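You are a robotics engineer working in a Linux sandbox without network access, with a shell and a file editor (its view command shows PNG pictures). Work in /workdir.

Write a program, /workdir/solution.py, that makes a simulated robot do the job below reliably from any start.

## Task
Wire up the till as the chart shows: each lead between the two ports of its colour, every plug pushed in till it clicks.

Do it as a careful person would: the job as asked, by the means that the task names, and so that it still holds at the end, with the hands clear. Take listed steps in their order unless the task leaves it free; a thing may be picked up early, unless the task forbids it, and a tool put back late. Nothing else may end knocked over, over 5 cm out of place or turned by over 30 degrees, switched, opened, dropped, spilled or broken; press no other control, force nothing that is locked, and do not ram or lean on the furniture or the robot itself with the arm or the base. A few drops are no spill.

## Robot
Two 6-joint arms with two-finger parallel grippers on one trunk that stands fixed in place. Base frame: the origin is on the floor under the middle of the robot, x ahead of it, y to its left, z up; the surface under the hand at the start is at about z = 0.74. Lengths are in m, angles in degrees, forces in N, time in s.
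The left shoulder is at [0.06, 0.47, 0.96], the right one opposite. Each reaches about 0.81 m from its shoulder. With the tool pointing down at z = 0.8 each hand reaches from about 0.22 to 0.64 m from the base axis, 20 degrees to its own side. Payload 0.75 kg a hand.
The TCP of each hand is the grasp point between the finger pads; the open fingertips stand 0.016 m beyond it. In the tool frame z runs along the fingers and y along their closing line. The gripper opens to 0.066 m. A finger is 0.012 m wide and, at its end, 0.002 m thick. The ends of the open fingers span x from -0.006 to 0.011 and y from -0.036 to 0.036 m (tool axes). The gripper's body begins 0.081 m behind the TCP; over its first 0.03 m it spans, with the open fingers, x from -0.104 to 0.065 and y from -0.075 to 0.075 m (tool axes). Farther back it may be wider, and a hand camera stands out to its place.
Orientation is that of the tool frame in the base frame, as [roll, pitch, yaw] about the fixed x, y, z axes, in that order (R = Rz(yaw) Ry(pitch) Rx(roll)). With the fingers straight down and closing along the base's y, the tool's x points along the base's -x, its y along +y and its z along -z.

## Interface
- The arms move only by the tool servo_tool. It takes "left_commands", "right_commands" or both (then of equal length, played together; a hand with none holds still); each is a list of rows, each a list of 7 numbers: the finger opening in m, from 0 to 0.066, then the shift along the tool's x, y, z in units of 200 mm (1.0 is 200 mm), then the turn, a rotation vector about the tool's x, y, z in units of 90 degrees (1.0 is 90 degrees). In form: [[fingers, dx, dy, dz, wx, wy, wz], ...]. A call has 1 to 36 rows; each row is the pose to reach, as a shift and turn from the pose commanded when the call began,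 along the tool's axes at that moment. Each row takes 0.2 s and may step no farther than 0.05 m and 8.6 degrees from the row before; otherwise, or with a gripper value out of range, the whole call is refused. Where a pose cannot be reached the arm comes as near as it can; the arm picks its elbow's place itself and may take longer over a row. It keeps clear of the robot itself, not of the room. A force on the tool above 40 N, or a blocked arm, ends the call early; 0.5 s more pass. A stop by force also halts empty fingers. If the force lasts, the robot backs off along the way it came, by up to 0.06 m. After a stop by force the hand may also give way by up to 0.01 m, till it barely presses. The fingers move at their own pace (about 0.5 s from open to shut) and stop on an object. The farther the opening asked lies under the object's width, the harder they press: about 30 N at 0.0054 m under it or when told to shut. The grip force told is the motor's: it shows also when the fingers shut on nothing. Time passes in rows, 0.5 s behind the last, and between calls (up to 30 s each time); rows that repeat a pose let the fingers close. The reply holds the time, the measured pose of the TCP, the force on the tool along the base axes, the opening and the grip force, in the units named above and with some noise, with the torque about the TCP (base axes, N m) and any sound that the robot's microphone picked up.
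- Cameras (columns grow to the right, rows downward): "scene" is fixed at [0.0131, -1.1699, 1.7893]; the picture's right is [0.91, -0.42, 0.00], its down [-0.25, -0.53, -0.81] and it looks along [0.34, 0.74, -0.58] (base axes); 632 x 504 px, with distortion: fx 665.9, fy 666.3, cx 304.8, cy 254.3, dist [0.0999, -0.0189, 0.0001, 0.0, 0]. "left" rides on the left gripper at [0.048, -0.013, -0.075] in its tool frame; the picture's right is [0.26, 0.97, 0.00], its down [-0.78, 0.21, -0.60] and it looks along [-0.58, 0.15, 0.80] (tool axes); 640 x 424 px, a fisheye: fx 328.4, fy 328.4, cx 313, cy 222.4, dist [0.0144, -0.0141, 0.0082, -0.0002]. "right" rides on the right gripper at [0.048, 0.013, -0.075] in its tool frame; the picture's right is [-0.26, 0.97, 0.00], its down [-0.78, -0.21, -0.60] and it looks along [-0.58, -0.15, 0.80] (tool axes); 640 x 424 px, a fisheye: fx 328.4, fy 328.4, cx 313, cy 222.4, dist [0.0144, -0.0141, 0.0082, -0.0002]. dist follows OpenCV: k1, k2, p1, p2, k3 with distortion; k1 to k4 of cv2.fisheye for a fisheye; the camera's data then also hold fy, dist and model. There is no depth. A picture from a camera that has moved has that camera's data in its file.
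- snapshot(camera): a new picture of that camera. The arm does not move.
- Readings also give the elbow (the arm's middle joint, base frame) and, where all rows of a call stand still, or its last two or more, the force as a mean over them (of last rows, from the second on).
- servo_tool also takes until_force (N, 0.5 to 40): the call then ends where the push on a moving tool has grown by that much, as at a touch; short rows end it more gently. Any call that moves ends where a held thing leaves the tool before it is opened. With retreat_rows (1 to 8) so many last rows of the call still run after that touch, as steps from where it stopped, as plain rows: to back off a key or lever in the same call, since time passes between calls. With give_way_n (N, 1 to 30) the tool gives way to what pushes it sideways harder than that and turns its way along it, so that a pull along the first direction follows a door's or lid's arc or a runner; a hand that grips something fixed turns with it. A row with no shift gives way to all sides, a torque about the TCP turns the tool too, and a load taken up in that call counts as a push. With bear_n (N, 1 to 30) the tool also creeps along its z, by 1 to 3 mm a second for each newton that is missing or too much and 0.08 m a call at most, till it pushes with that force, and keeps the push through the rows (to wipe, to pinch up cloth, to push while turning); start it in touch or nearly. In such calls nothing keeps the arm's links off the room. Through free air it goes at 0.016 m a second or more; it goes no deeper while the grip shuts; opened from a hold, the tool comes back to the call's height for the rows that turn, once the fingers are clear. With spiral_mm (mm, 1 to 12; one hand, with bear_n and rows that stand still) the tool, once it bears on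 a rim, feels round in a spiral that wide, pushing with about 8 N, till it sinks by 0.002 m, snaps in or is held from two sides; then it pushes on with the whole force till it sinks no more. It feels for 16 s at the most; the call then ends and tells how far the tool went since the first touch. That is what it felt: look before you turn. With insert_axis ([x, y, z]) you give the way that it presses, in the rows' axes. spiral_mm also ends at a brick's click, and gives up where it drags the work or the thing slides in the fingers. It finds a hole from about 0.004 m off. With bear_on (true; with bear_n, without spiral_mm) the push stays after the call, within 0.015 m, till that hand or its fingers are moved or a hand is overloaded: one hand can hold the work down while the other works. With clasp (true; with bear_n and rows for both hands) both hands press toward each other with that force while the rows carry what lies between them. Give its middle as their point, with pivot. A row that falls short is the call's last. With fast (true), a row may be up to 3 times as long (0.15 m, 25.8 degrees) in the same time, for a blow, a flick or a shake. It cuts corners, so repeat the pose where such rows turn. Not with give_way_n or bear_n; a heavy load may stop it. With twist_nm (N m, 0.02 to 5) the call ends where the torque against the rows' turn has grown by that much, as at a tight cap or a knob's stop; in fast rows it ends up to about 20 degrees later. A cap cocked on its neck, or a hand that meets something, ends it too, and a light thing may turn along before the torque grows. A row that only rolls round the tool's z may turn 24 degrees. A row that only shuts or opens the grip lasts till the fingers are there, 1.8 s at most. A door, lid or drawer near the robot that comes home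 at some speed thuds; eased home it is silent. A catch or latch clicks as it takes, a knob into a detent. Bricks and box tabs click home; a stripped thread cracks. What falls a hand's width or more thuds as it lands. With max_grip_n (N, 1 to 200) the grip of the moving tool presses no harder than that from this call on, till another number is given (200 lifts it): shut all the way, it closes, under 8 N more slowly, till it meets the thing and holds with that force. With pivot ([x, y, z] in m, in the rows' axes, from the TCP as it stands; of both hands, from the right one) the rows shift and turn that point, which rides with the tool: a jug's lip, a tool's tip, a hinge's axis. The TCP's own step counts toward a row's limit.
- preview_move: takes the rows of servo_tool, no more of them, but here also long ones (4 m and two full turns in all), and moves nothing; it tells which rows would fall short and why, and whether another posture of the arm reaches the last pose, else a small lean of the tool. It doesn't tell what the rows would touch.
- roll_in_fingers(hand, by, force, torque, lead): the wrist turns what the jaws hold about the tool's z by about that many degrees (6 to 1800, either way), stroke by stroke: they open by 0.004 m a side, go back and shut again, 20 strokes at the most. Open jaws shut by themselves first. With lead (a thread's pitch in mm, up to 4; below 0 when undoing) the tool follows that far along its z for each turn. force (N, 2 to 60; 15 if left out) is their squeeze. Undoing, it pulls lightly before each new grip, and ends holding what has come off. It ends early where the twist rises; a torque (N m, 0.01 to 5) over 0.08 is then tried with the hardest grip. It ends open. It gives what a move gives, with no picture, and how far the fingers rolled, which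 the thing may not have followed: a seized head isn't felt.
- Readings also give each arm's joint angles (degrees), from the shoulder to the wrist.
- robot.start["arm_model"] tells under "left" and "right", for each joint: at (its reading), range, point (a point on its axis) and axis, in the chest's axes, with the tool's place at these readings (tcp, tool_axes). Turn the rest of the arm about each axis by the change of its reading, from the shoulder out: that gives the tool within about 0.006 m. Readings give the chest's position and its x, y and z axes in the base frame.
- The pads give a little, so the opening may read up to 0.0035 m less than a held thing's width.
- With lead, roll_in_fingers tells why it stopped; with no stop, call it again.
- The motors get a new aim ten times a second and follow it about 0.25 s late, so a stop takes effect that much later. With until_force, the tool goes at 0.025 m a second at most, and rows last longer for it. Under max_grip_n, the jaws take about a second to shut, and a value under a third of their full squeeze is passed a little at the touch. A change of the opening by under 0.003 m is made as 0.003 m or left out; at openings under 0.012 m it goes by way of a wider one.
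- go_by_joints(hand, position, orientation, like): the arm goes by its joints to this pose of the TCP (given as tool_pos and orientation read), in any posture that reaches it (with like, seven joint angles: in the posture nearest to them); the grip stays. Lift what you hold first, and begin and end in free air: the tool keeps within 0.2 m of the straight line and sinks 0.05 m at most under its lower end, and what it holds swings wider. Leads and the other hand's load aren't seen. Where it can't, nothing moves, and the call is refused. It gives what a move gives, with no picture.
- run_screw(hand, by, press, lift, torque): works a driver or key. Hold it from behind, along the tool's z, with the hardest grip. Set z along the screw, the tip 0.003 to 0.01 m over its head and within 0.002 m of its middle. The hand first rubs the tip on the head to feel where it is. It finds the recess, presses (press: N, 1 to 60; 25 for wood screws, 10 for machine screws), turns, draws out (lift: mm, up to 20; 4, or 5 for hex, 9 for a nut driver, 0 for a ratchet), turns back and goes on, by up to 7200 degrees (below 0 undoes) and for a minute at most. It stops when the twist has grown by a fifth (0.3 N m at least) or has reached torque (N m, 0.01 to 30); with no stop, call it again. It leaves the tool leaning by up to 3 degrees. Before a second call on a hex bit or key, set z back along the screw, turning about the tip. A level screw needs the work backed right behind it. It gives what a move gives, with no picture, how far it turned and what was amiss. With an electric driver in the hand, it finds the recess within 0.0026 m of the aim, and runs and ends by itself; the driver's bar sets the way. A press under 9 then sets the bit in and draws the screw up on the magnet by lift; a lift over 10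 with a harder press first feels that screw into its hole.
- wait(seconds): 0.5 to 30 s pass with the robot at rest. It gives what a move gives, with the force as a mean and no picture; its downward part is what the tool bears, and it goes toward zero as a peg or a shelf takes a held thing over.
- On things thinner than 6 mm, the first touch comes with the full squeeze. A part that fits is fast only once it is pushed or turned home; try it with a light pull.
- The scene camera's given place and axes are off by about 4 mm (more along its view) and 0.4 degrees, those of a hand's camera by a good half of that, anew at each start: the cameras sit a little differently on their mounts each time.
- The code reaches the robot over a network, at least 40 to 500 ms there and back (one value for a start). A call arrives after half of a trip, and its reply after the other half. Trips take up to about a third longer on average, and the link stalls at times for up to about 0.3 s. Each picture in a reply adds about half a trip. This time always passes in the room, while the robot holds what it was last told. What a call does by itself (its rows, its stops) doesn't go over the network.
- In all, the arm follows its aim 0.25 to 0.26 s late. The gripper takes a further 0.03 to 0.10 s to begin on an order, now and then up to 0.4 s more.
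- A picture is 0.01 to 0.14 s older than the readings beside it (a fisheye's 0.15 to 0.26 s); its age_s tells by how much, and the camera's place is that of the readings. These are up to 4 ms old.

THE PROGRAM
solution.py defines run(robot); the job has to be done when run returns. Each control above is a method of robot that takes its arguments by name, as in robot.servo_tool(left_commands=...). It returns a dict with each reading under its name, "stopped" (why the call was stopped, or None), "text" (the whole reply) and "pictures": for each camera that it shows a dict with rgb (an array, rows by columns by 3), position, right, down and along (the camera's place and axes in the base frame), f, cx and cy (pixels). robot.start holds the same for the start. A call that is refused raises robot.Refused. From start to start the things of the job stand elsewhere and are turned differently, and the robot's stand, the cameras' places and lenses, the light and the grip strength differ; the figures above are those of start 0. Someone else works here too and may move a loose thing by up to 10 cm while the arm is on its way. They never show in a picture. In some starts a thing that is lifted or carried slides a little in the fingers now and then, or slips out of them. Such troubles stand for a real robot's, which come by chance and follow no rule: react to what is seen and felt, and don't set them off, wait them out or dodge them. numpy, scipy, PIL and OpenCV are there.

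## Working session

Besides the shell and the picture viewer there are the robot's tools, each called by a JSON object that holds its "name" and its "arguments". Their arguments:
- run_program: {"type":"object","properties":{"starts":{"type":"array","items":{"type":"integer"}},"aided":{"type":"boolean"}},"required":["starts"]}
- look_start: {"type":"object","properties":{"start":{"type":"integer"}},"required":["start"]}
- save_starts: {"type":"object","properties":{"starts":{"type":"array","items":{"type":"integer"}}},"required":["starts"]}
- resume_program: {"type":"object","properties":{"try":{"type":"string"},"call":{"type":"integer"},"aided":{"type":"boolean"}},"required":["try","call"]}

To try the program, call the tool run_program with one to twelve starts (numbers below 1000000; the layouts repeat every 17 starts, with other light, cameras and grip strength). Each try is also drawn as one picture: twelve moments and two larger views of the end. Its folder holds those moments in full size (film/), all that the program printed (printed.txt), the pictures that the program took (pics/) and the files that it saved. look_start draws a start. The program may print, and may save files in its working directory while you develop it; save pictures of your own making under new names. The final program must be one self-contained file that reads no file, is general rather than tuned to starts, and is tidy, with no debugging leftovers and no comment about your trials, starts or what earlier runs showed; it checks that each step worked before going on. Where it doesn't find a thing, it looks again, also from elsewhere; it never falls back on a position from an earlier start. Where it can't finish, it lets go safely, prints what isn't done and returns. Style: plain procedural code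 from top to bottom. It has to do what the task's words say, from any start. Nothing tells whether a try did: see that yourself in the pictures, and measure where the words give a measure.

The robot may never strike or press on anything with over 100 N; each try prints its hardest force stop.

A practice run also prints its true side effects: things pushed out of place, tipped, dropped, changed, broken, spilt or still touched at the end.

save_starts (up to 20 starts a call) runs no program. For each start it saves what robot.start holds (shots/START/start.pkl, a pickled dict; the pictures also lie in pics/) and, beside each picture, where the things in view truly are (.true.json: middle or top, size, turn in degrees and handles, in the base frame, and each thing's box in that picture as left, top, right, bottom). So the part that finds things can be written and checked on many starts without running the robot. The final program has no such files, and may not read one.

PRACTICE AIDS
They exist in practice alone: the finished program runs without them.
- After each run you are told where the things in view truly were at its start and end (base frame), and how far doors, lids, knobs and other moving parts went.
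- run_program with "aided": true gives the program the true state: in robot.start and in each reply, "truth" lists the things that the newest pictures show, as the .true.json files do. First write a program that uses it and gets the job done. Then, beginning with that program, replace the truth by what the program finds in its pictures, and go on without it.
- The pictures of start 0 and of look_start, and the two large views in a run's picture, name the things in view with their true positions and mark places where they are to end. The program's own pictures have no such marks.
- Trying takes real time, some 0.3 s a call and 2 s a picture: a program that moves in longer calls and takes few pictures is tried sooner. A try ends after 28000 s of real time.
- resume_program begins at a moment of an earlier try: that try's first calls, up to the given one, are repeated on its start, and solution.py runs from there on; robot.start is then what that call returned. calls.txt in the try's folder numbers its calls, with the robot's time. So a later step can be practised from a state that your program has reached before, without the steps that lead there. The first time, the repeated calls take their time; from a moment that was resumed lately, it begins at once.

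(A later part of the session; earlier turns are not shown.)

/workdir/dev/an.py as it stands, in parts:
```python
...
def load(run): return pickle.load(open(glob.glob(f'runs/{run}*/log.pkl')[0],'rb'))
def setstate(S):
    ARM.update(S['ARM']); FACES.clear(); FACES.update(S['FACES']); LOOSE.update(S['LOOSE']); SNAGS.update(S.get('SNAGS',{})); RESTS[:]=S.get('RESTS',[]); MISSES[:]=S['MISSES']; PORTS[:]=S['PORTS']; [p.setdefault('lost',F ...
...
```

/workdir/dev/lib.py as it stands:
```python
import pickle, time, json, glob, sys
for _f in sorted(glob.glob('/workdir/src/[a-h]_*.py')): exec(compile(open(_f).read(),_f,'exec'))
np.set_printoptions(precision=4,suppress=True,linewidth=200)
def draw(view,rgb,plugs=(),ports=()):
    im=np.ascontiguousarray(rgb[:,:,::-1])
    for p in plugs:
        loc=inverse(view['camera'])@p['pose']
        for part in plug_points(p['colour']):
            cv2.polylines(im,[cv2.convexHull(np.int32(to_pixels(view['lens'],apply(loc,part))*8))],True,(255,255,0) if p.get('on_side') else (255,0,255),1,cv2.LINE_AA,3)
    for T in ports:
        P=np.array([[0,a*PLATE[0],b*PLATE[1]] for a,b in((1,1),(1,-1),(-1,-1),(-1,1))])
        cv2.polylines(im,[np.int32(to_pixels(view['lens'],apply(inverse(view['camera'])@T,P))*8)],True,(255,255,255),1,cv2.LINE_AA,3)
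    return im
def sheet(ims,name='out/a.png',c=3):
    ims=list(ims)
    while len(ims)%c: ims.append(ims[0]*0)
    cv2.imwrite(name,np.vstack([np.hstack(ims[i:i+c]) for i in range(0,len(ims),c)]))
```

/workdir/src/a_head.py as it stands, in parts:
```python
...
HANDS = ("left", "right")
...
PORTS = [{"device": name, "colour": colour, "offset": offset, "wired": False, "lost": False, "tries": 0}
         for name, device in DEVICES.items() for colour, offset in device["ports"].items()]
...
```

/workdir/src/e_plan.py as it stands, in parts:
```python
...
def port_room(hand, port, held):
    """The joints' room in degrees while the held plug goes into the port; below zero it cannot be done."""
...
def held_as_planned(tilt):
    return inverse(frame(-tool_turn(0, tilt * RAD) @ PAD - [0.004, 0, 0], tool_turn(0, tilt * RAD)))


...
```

```bash
cd /workdir && cat dev/rec.py dev/trace.py dev/x.py; cat dev/an.py; cat dev/t62.py; cat dev/s.sh; cat dev/v.py
```

```text
# ---- development only
import pickle, time, copy, traceback
np.set_printoptions(precision=4,suppress=True,linewidth=200)
LOG=[]
class Rec:
    def __init__(s,robot):
        s.r=robot; s.start=robot.start; s.Refused=robot.Refused; s.n=0
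        LOG.append(s.keep('start',{},robot.start))
    def keep(s,name,kw,r):
        d=dict(r); d['pictures']={c:dict(p) for c,p in r.get('pictures',{}).items()}; d['call']=name; d['kw']=kw; d['arm']=copy.deepcopy(ARM); return d
    def __getattr__(s,name):
        def f(**kw):
            r=getattr(s.r,name)(**kw); s.n+=1; LOG.append(s.keep(name,kw,r)); return r
        return f
def dump(): pickle.dump(LOG,open('log.pkl','wb'))
def extra(r): return [l for l in r['text'].split('\n') if l.split(':')[0] not in r or 'reach' in l or 'heard' in l or 'went' in l or 'stopped' in l]
def show(tag,r,h,ref=None):
    T=true_tool(h); a=ARM[h]
    e='' if ref is None else (frame_twist(inverse(ref)@T)*[1e3,1e3,1e3,1/RAD,1/RAD,1/RAD]).round(1)
    print(f'[{len(LOG)-1}]',tag,h,'t',r['time_s'],(T[:3,3]*1000).round(1),e,'dq',((a['joints']-joints_for(h,a['aim']))/RAD).round(2),'F',r.get(h+'_mean force',r[h+'_ft_force']),'w',r[h+'_gripper_width'],r[h+'_gripper_force'],r['stopped'],extra(r))
def pp(T): return f"{(T[:3,3]*1000).round(1)} {Rotation.from_matrix(T[:3,:3]).as_euler('xyz',degrees=True).round(1)}"
def run(robot):
    try: main(Rec(robot))
    except Exception: traceback.print_exc(file=__import__('sys').stdout)
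    dump()
# ---- development only: tracing
def state(): return copy.deepcopy(dict(ARM=ARM,FACES=FACES,PORTS=PORTS,LOOSE=LOOSE,MISSES=MISSES,SNAGS=SNAGS,RESTS=RESTS))
_keep=Rec.keep
def _keep2(s,name,kw,r):
    d=_keep(s,name,kw,r); d.pop('arm'); d['state']=state()
    for p in d['pictures'].values():
        if 'rgb' in p: p['png']=cv2.imencode('.png',np.ascontiguousarray(p.pop('rgb')))[1]
    if name=='snapshot': d['cords']=np.uint8(CORDS)
    if r.get('stopped') or 'reach' in r.get('text','') or r.get('heard'): print(f'   [{len(LOG)}] !! stopped={r.get("stopped")} heard={r.get("heard")}',[l for l in r['text'].split('\n') if 'reach' in l or 'measured one' in l][:2])
    return d
Rec.keep=_keep2
def gs(g): return None if g is None else f"{g['hand']} t{g['tilt']} l{g['lean']} {'REV ' if g['reverse'] else ''}a{g['along']*1000:.0f} s{g['spare']*1000:.0f} -> {g['port'] and g['port']['device']} {g['cost']:.1f}"
def ps(p): return f"{p['colour']}{' SIDE' if p['on_side'] else ''} {pp(p['pose'])}"
def hs(hand):
    l=ARM[hand]['load']
    return None if not l else f"{(l['pose'][:3,3]*1000).round(1)} tilt {np.degrees(np.arctan2(l['pose'][2,0],-l['pose'][0,0])):.1f} side {l['on_side']} firm {l['firm']} w {ARM[hand]['width']}"
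def now(): return [d['time_s'] for d in LOG if 'time_s' in d][-1]
def truth(key):
    for d in LOG[::-1]:
        if d['pictures']: return [(t['centre'],t.get('yaw'),t.get('tilt')) for t in d.get('truth',[]) if key in t['name']]
def trace(name,before=None,after=None):
    f=globals()[name]
    def g(*a,**k):
        if before: print(f'[{len(LOG)-1}] t={now()} {name}',before(*a,**k))
        r=f(*a,**k)
        if after: print(f'[{len(LOG)-1}]    {name} ->',after(r,*a,**k))
        return r
    globals()[name]=g
def errs(): return ' | '.join(f"{h} {(e[:6]/RAD).round(1)} {(e[6:9]*1000).round(1)} {(e[9:12]/RAD).round(2)} {(e[12:15]*1000).round(1)} {(e[15:]/RAD).round(2)}" for h in HANDS for e in [ARM[h]['errors']])
trace('survey',None,lambda r,*a: errs()+'\n'+'\n'.join(f'      {n} {pp(f)}' for n,f in FACES.items())+'\n'+'\n'.join('      '+ps(p) for v in LOOSE.values() for p in v))
trace('search',lambda r,c:c)
trace('pick',lambda r,p,g:ps(p)+' '+gs(g),lambda x,r,p,g:hs(g['hand']))
trace('find_again',lambda r,p:p['device']+pp(port_pose(p)),lambda x,r,p:pp(port_pose(p)))
trace('sight',None,lambda x,r,h,p,s:f"{ps(x)} rim {x['rim']:.3f} {truth(p['colour']+' plug') or ''}")
trace('grasp_pose') if 0 else None
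trace('check_load',None,lambda x,v:f"{x} {hs(v['hand'])}")
trace('check_port',None,lambda x,v,p:f"{x} {pp(port_pose(p))} tip {(tip_in_port(v['hand'],p)*1000).round(1) if ARM[v['hand']]['load'] else ''}")
trace('lay_down',lambda r,h:hs(h),lambda x,r,h:[ps(p) for v in LOOSE.values() for p in v])
trace('plug_in',lambda r,h,p:f"{h} {p['device']} {p['colour']} room {port_room(h,p,ARM[h]['load']['pose']):.0f}",lambda x,r,h,p:p['wired'])
_touch=touch; _press=press; _creep=creep; FREE=[0]
def tr(key,near):
    T=[t for d in LOG[::-1] if d['pictures'] for t in d.get('truth',[]) if key in t['name']][:2 if 'plug' in key else 1]
    if not T: return None
    t=min(T,key=lambda t:np.linalg.norm(t['centre']-near)); return t['centre'],t['yaw']+90,t['tilt'],t['foot_top_z']
def rel(port):
    p=tr(port['colour']+' plug',port_pose(port)[:3,3]); d=tr(port['device'],port_pose(port)[:3,3])
    if not p or not d: return '?'
    R=rot_z(d[1]*RAD); half={'printer':0.09,'scale':0.1,'till':0.1,'cash drawer':0.142}[port['device']]; v=(np.array(p[0])-d[0])@R
    return f"TRUE depth {1000*(v[0]+half+0.015+0.005+TIP[port['colour']]/2):.1f} y {1000*(v[1]-port['offset']):.1f} z {p[0][2]} plug yaw {p[1]} tilt {p[2]} dev {d[0][:2]} {d[1]}"
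def spy(f,name,robot,hand,port,*a,**kk):
    global send
    rec=[]; ax=port_pose(port)[:3,:3]; old=send; F0=[]; lead0=joints_for(hand,ARM[hand]['aim'])-ARM[hand]['joints']
    def n(*b,**k):
        old(*b,**k); t=tip_in_port(hand,port); arm=ARM[hand]
        if name=='TOUCH':
            if t[0]<-0.003 or not F0: F0.append(arm['force']); FREE[0]=np.median(F0[-4:],axis=0)
            rec[:]=['%.1f,%.1f,%.1f'%tuple(t*1000)+'(%.1f)'%((FREE[0]-arm['force'])@ax[:,0])]
        else:
            F=np.linalg.solve(jacobian(hand,held_tip(hand))[:,:3].T,(STIFFNESS*(joints_for(hand,arm['aim'])-arm['joints']-lead0))[:3])@ax
            rec.append('%.1f(%.0f)'%(t[0]*1000,t[2]*1000)); rec_last[:]=[(t*1000).round(1),((FREE[0]-arm['force'])@ax).round(0),round(np.linalg.norm(arm['force']))]
    rec_last=[]; send=n; r=None
    try: r=f(robot,hand,port,*a,**kk)
    finally: send=old; print(f'[{len(LOG)-1}]    {name}',port['device'],port['colour'],hand,' '.join(rec).replace('-0,','0,'),*rec_last,'=>',clicked())
    return r
_note=note_port
def note_port(port,pose):
    if gap(port_pose(port),pose)>0.006: print(f'[{len(LOG)-1}]    MOVED',port['device'],port['colour'],pp(port_pose(port)),'->',pp(pose))
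    _note(port,pose)
def touch(robot,hand,port,off): return spy(_touch,'TOUCH',robot,hand,port,off)
def press(robot,hand,port,*a,**k):
    r=spy(_press,'PRESS',robot,hand,port,*a,**k)
    if 'truth' in LOG[0]:
        listen(robot.snapshot(camera=hand)); print('         ',rel(port))
    return r
def restore(path,call):
    L=pickle.load(open(path+'/log.pkl','rb')); S=L[call+1]['state']
    ARM.update(S['ARM']); FACES.update(S['FACES']); LOOSE.update(S['LOOSE']); SNAGS.update(S.get('SNAGS',{})); RESTS[:]=S.get('RESTS',[]); MISSES[:]=S['MISSES']; PORTS[:]=S['PORTS']; [p.setdefault('lost',False) for p in PORTS]
    CORDS[:]=[d['cords'] for d in L[:call+2] if 'cords' in d][-1]

exec(open('dev/lib.py').read())
def jac(hand,q):
    T=pose_for(hand,q); J=np.zeros((6,6))
    for j in range(6):
        U=pose_for(hand,q+np.eye(6)[j]*1e-5)
        J[:3,j]=(U[:3,3]-T[:3,3])/1e-5; J[3:,j]=Rotation.from_matrix(U[:3,:3]@T[:3,:3].T).as_rotvec()/1e-5
    return J
def table(L):
    ARM.update(L[1]['state']['ARM']); R=[]
    cmd={h:read_pose(L[0],h) for h in HANDS}; last={h:joints_for(h,cmd[h]) for h in HANDS}
    for i,d in enumerate(L):
        if d['call']!='servo_tool': continue
        for h in HANDS:
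            if h+'_commands' not in d['kw']: continue
            row=np.array(d['kw'][h+'_commands'][-1]); T=read_pose(d,h); q=joints_for(h,T)
            mine=d['state']['ARM'][h]['aim']@twist_frame(np.r_[row[1:4]*0.2,row[4:]*np.pi/2])
            cmd[h]=T if 'measured one' in d['text'] else cmd[h]@twist_frame(np.r_[row[1:4]*0.2,row[4:]*np.pi/2])
            W=np.r_[d.get(h+'_mean force',d[h+'_ft_force']),d[h+'_ft_torque']]
            R.append(dict(i=i,h=h,q=q,mv=q-last[h],dq=joints_for(h,mine)-q,dq2=joints_for(h,cmd[h])-q,tau=-jac(h,q).T@W,W=W,n=len(d['kw'][h+'_commands']),T=T)); last[h]=q
    return R
def jw(hand,q):
    f=lambda q: backed(pose_for(hand,q),ARM[hand]['tool'])[:3,3]
    return np.array([(f(q+np.eye(6)[j]*1e-5)-f(q))/1e-5 for j in range(3)]).T
def load(run): return pickle.load(open(glob.glob(f'runs/{run}*/log.pkl')[0],'rb'))
def setstate(S):
    ARM.update(S['ARM']); FACES.clear(); FACES.update(S['FACES']); LOOSE.update(S['LOOSE']); SNAGS.update(S.get('SNAGS',{})); RESTS[:]=S.get('RESTS',[]); MISSES[:]=S['MISSES']; PORTS[:]=S['PORTS']; [p.setdefault('lost',False) for p in PORTS]
def getview(L,i):
    setstate(L[i]['state']); (h,p),=L[i]['pictures'].items(); p=dict(p); p['rgb']=cv2.imdecode(p['png'],1); return make_view(h,p),p['rgb']
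def overlay(v,rgb,c,plugs=(),ports=(),box=(60,300,150,470),k=2,edges=True):
    im=cv2.resize(np.ascontiguousarray(np.uint8(np.clip(255*(rgb[box[0]:box[1],box[2]:box[3],::-1]/255.)**0.7,0,255))),None,fx=k,fy=k,interpolation=cv2.INTER_CUBIC)
    def px(P): return np.int32(((to_pixels(v['lens'],P)-[box[2],box[0]]+0.5)*k-0.5)*8)
    C=inverse(v['camera'])
    if edges:
        for p in px(v['edges'][c][0]): cv2.circle(im,tuple(int(x) for x in p),4,(255,255,255),-1,cv2.LINE_AA,3)
    for T in plugs:
        for part in plug_points(c): cv2.polylines(im,[cv2.convexHull(px(apply(C@T,part)))],True,(255,0,255),1,cv2.LINE_AA,3)
    for T in ports:
        for a,b in (PLATE[:2],HOLE[c][:2]):
            cv2.polylines(im,[px(apply(C@T,np.array([[0,a*s,b*t] for s,t in((1,1),(1,-1),(-1,-1),(-1,1))])))],True,(0,255,255),1,cv2.LINE_AA,3)
    return im
def pp(T): return f"{(T[:3,3]*1000).round(1)} {Rotation.from_matrix(T[:3,:3]).as_euler('xyz',degrees=True).round(1)}"
def gs(g): return None if g is None else f"{g['hand']} t{g['tilt']} l{g['lean']} {'REV ' if g['reverse'] else ''}a{g['along']*1000:.0f} s{g['spare']*1000:.0f} -> {g['port'] and g['port']['device']} {g['cost']:.1f}"
def ps(p): return f"{p['colour']}{' SIDE' if p['on_side'] else ''} {pp(p['pose'])}"
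def at(L,i):
    setstate(L[i]['state']); CORDS[:]=[d['cords'] for d in L[:i+3] if 'cords' in d][-1]
exec(open('dev/an.py').read())
L=load('045_start2'); at(L,428)
def held(tilt,along): T=tool_turn(0,tilt*RAD); return inverse(frame(-T@PAD+[along,0,0],T))
# gap between the hands, plug frame = identity, taker upright
for gt in (25,35,45):
  for al in (-0.028,-0.035,-0.045):
    out=[]
    for tt,ta in ((10,0.003),(15,0),(20,0),(25,-0.004)):
      for s in (1,):
        G=frame(turn=rot_x(s*np.pi/2))@inverse(held(gt,al)); A=inverse(held(tt,ta))
        f=cdist(apply(G,finger_points(0.004)),apply(A,finger_points(0.03))).min()
        b=cdist(apply(G,hand_points(0.004)),apply(A,GRIPPER)).min(); c=cdist(apply(G,GRIPPER),apply(A,hand_points(0.03))).min()
        out.append(f'{tt}: {f*1000:.0f} {min(b,c)*1000:.0f}')
    print(gt,al,' | '.join(out))
boxes=obstacles(); pts=hand_points(0.03)
for giver in HANDS:
  taker=other_hand(giver); R=[]
  for x,y,z,yaw,pitch,roll in itertools.product((0.28,0.32,0.36),(-0.08,0,0.08),(0.82,0.86,0.9),(-30,0,30),(0,20,40),(30,45,60)):
    P=frame((x,y,z),rot_z(yaw*RAD)@rot_y(pitch*RAD)@rot_x(-SIDE[taker]*roll*RAD))
    A=P@inverse(held(15,0)); G=P@frame(turn=rot_x(SIDE[taker]*np.pi/2))@inverse(held(40,-0.035))
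    r=min(joint_room(readings_for(h,backed(T,b))) for h,T in ((taker,A),(giver,G)) for b in (0,0.05))
    if r>0: R.append((round(r),round(1000*min(hand_room(h,T,pts,boxes) for h,T in ((taker,A),(giver,G)))),x,y,z,yaw,pitch,roll))
  print(giver,len(R)); 
  for z in (0.82,0.86,0.9): print(*sorted([r for r in R if r[4]==z and r[1]>15],reverse=True)[:6],sep='\n')
#!/bin/bash
# short story of a run
cd /workdir; d=$(ls -d runs/${1}* | tail -1); echo $d; grep -E "t=[0-9.]+ (pick|tug|search|find_again|plug_in)|Trying|!! stopped=stopped|reach|MOVED|PRESS|pop|Not done|Giving|lay_down ->|snags" $d/printed.txt | sed -E 's/ +/ /g; s/t=[0-9.]+ //; s/Trying again: /  X /; s/\[ /[/g' | awk -v a=${2:-0} -v b=${3:-9999} '{ if (match($0,/\[[0-9]+\]/)) n=substr($0,RSTART+1,RLENGTH-2)+0; if (n>=a && n<=b) print }' | cut -c1-${4:-150}
# view logged pictures: dev/v.py RUN i j k ...
exec(open('dev/an.py').read())
L=load(sys.argv[1]); ims=[]
for i in map(int,sys.argv[2:]):
    while not L[i]['pictures']: i+=1
    v,rgb=getview(L,i); rgb=np.uint8(255*(rgb/255.)**0.75)
    im=draw(v,rgb,[p for ps in LOOSE.values() for p in ps],[port_pose(p) for p in PORTS if p['device'] in FACES and apply(inverse(v['camera']),port_pose(p)[:3,3])[2]>0.02])
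    cv2.putText(im,f'{i} {v["hand"]}',(5,20),0,0.7,(255,255,255),2); ims.append(im)
sheet(ims,c=min(len(ims),2 if len(ims)<=4 else 3))
```

```bash
cd /workdir && cp -r src src_bak_070 && cat > dev/t70.py <<'E'
exec(open('dev/an.py').read())
seen={}
for d in sorted(glob.glob('runs/0[34]*_start*'))[::-1]:
    n=int(d.split('start')[1])%17
    if n in seen: continue
    try: L=pickle.load(open(d+'/log.pkl','rb'))
    except Exception: continue
    S=[x['state'] for x in L if len(x['state']['FACES'])==4]
    if not S: continue
    setstate(S[0]); seen[n]=1
    for p in PORTS: p['wired']=False
    print(n,' | '.join(p['device'][0]+p['colour'][0]+' '+' '.join(h[0].upper()+','.join('%d'%max(-1,port_room(h,p,held_as_planned(t))) for t in (10,15,25)) for h in HANDS if max(port_room(h,p,held_as_planned(t)) for t in (10,15,25))>0) for p in PORTS if p['colour']!='red'))
E
python dev/t70.py; python dev/t62.py | head -9; d=$(ls -d runs/064*); grep -nE "tug|choose_pull|cord" $d/printed.txt | cut -c1-200 | head -20
```

```text
16 cy L29,24,17 | py L22,24,25 | pb L3,7,12 | tb R-1,-1,4 | tg R21,23,26 | sg R-1,23,12
9 cy L28,23,17 | py L23,25,26 | pb L5,9,14 | tb R15,18,21 | tg R27,21,12 | sg R-1,16,7
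7 cy L30,25,18 | py L24,25,27 | pb L6,9,13 R-1,-1,4 | tb R16,19,22 | tg R26,20,12 | sg R-1,11,1
2 cy L25,23,20 | py L29,25,20 | pb L19,21,24 R0,2,6 | tb R22,23,26 | tg R22,18,14 | sg R-1,7,3
14 cy L30,29,23 | py L29,30,28 | pb L13,16,19 R-1,0,6 | tb R20,22,24 | tg R28,23,18 | sg R-1,15,10
13 cy L25,27,19 | py L3,8,14 | pb  | tb R12,16,20 | tg R27,24,13 | sg R-1,18,9
12 cy L19,21,21 | py L11,14,18 | pb R-1,-1,0 | tb R11,14,19 | tg R28,25,16 | sg R-1,16,3
11 cy L28,28,22 | py L22,24,20 | pb L6,10,16 | tb L-1,-1,0 R-1,0,8 | tg R23,25,25 | sg R-1,19,7
10 cy L15,17,19 | py L-1,-1,0 R-1,-1,0 | pb R14,16,20 | tb R30,26,18 | tg R23,16,4 | sg R-1,15,0
5 cy L12,15,20 | py L6,10,15 | pb R-1,-1,0 | tb R14,17,21 | tg R29,23,16 | sg R-1,13,0
4 cy L24,26,27 | py L8,11,16 | pb  | tb R18,20,24 | tg R29,23,13 | sg R-1,18,6
3 cy L26,22,16 | py L25,27,26 | pb L8,11,15 R-1,-1,0 | tb R14,16,20 | tg R28,22,14 | sg R-1,17,6
8 cy L28,22,14 | py L18,20,24 | pb L-1,0,7 | tb R13,15,18 | tg R28,24,19 | sg R-1,16,9
6 cy L19,22,25 | py L15,18,22 | pb L-1,0,6 | tb R0,4,11 | tg R22,25,19 | sg R-1,19,8
1 cy L25,26,29 | py L6,9,14 | pb R11,14,18 | tb R24,26,22 | tg R25,19,8 | sg R-1,12,-1
0 cy L23,17,8 | py L29,26,19 | pb L16,19,22 | tb R-1,-1,4 | tg R20,23,24 | sg R-1,31,29
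25 -0.028 10: 10 26 | 15: 6 22 | 20: 4 18 | 25: 1 10
25 -0.035 10: 15 29 | 15: 10 23 | 20: 7 20 | 25: 4 15
25 -0.045 10: 23 36 | 15: 18 28 | 20: 14 23 | 25: 9 20
35 -0.028 10: 13 34 | 15: 9 25 | 20: 6 19 | 25: 2 16
35 -0.035 10: 20 39 | 15: 14 30 | 20: 12 23 | 25: 6 17
35 -0.045 10: 28 44 | 15: 22 36 | 20: 18 29 | 25: 12 19
45 -0.028 10: 16 39 | 15: 11 32 | 20: 10 24 | 25: 4 17
45 -0.035 10: 22 41 | 15: 17 33 | 20: 15 25 | 25: 9 16
45 -0.045 10: 31 44 | 15: 25 35 | 20: 23 27 | 25: 16 18
4:[10]    caught_cord -> False
12:[29]    caught_cord -> False
20:[47]    caught_cord -> False
28:[64]    caught_cord -> False
36:[81]    caught_cord -> False
44:[99]    caught_cord -> False
49:[106] t=1088.8 tug red
50:Trying again: the red cord is not where it was.
51:[109] t=1103.5 tug red
52:[111]    choose_pull -> [0.06 0.02 0.  ] end [0.1838 0.1342 0.7509] along 0.116 from [227.4 233.5 758.9] [-168.5   29.5   60.3]
53:[117]    caught_cord -> False
54:[122]    tug -> ['red [169.   77.9 744.5] [  -2.     3.  -117.1]']
59:[124] t=1128.8 tug red
60:[126]    choose_pull -> [0.06 0.04 0.  ] end [0.1832 0.1046 0.7459] along 0.104 from [232.4 194.3 756.4] [180.   40.   56.5]
63:[132] t=1147.8 tug red
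69:[149]    caught_cord -> False
77:[167]    caught_cord -> False
85:[185]    caught_cord -> False
93:[203]    caught_cord -> False
101:[221]    caught_cord -> False
```

```bash
cd /workdir && cat > dev/t71.py <<'E'
exec(open('dev/an.py').read())
L=load('064')
for i in range(109,134):
    d=L[i]; print(i,d['call'],[k for k in d['kw']],d.get('left_gripper_width'),d.get('left_tool_pos'),d.get('left_orientation'),d.get('left_ft_force'),d.get('stopped'))
E
python dev/t71.py; python dev/v.py 064 108 111 117 122 126 131
```

```text
109 snapshot ['camera'] None None None None None
110 servo_tool ['left_commands'] 0.0498 [0.2601, 0.2497, 0.8179] [-172.0, 31.3, 59.0] [-7.0, 4.8, 3.1] None
111 snapshot ['camera'] None None None None None
112 servo_tool ['left_commands'] 0.0228 [0.2353, 0.2326, 0.7614] [-171.1, 30.3, 57.9] [2.1, 1.9, 7.1] None
113 servo_tool ['left_commands'] 0.0215 [0.2358, 0.2324, 0.761] [-171.9, 30.6, 57.1] [6.4, 7.7, 18.7] None
114 servo_tool ['left_commands'] 0.0023 [0.2357, 0.2307, 0.7599] [-172.3, 30.6, 56.7] [2.1, 3.3, 10.3] None
115 snapshot ['camera'] None None None None None
116 servo_tool ['left_commands'] 0.0023 [0.2366, 0.2299, 0.8154] [-172.8, 30.7, 56.2] [-1.1, 0.3, -8.9] None
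117 snapshot ['camera'] None None None None None
118 servo_tool ['left_commands'] 0.0023 [0.2932, 0.2495, 0.7652] [-171.6, 30.9, 57.1] [-5.7, 4.1, 4.1] None
119 servo_tool ['left_commands'] 0.0023 [0.2929, 0.2482, 0.7653] [-171.7, 31.0, 56.8] [-2.8, 2.3, 2.6] None
120 servo_tool ['left_commands'] 0.0302 [0.2933, 0.247, 0.7655] [-172.1, 31.3, 56.5] [-3.5, 1.3, 3.5] None
121 servo_tool ['left_commands'] 0.0302 [0.3194, 0.2665, 0.8211] [-172.4, 31.7, 56.2] [-1.6, -0.2, -6.8] None
122 snapshot ['camera'] None None None None None
123 servo_tool ['left_commands'] 0.0234 [0.2405, 0.1302, 0.8014] [-144.0, 40.7, 86.9] [-6.0, 6.4, 3.8] None
124 snapshot ['camera'] None None None None None
125 servo_tool ['left_commands'] 0.0503 [0.2656, 0.2322, 0.8109] [175.8, 40.9, 51.9] [6.8, -4.9, -6.7] None
126 snapshot ['camera'] None None None None None
127 servo_tool ['left_commands'] 0.0234 [0.2437, 0.1944, 0.7604] [174.9, 39.5, 52.5] [-4.4, 4.6, 5.4] None
128 servo_tool ['left_commands'] 0.0239 [0.2448, 0.1932, 0.7591] [175.3, 39.8, 52.5] [-3.8, 13.0, 20.2] None
129 servo_tool ['left_commands'] 0.0175 [0.243, 0.1939, 0.7589] [175.9, 40.1, 52.6] [-0.8, 0.0, 0.0] stopped in row 1 (left hand): the force on the tool passed its limit at 50 N (the readings are from after the stop); the commanded pose is now the measured one
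130 servo_tool ['left_commands'] 0.0015 [0.2432, 0.1938, 0.7589] [175.7, 40.1, 52.4] [-2.0, 4.4, 4.5] None
131 servo_tool ['left_commands'] 0.0135 [0.2448, 0.1932, 0.7591] [175.4, 40.0, 52.5] [-0.9, 1.1, 2.3] None
132 servo_tool ['left_commands'] 0.0135 [0.2604, 0.2181, 0.793] [175.1, 40.0, 52.3] [5.7, -5.1, -8.8] None
133 servo_tool ['left_commands'] 0.0306 [0.2597, 0.2192, 0.7937] [175.4, 40.2, 52.5] [4.3, -1.8, -6.3] None
```

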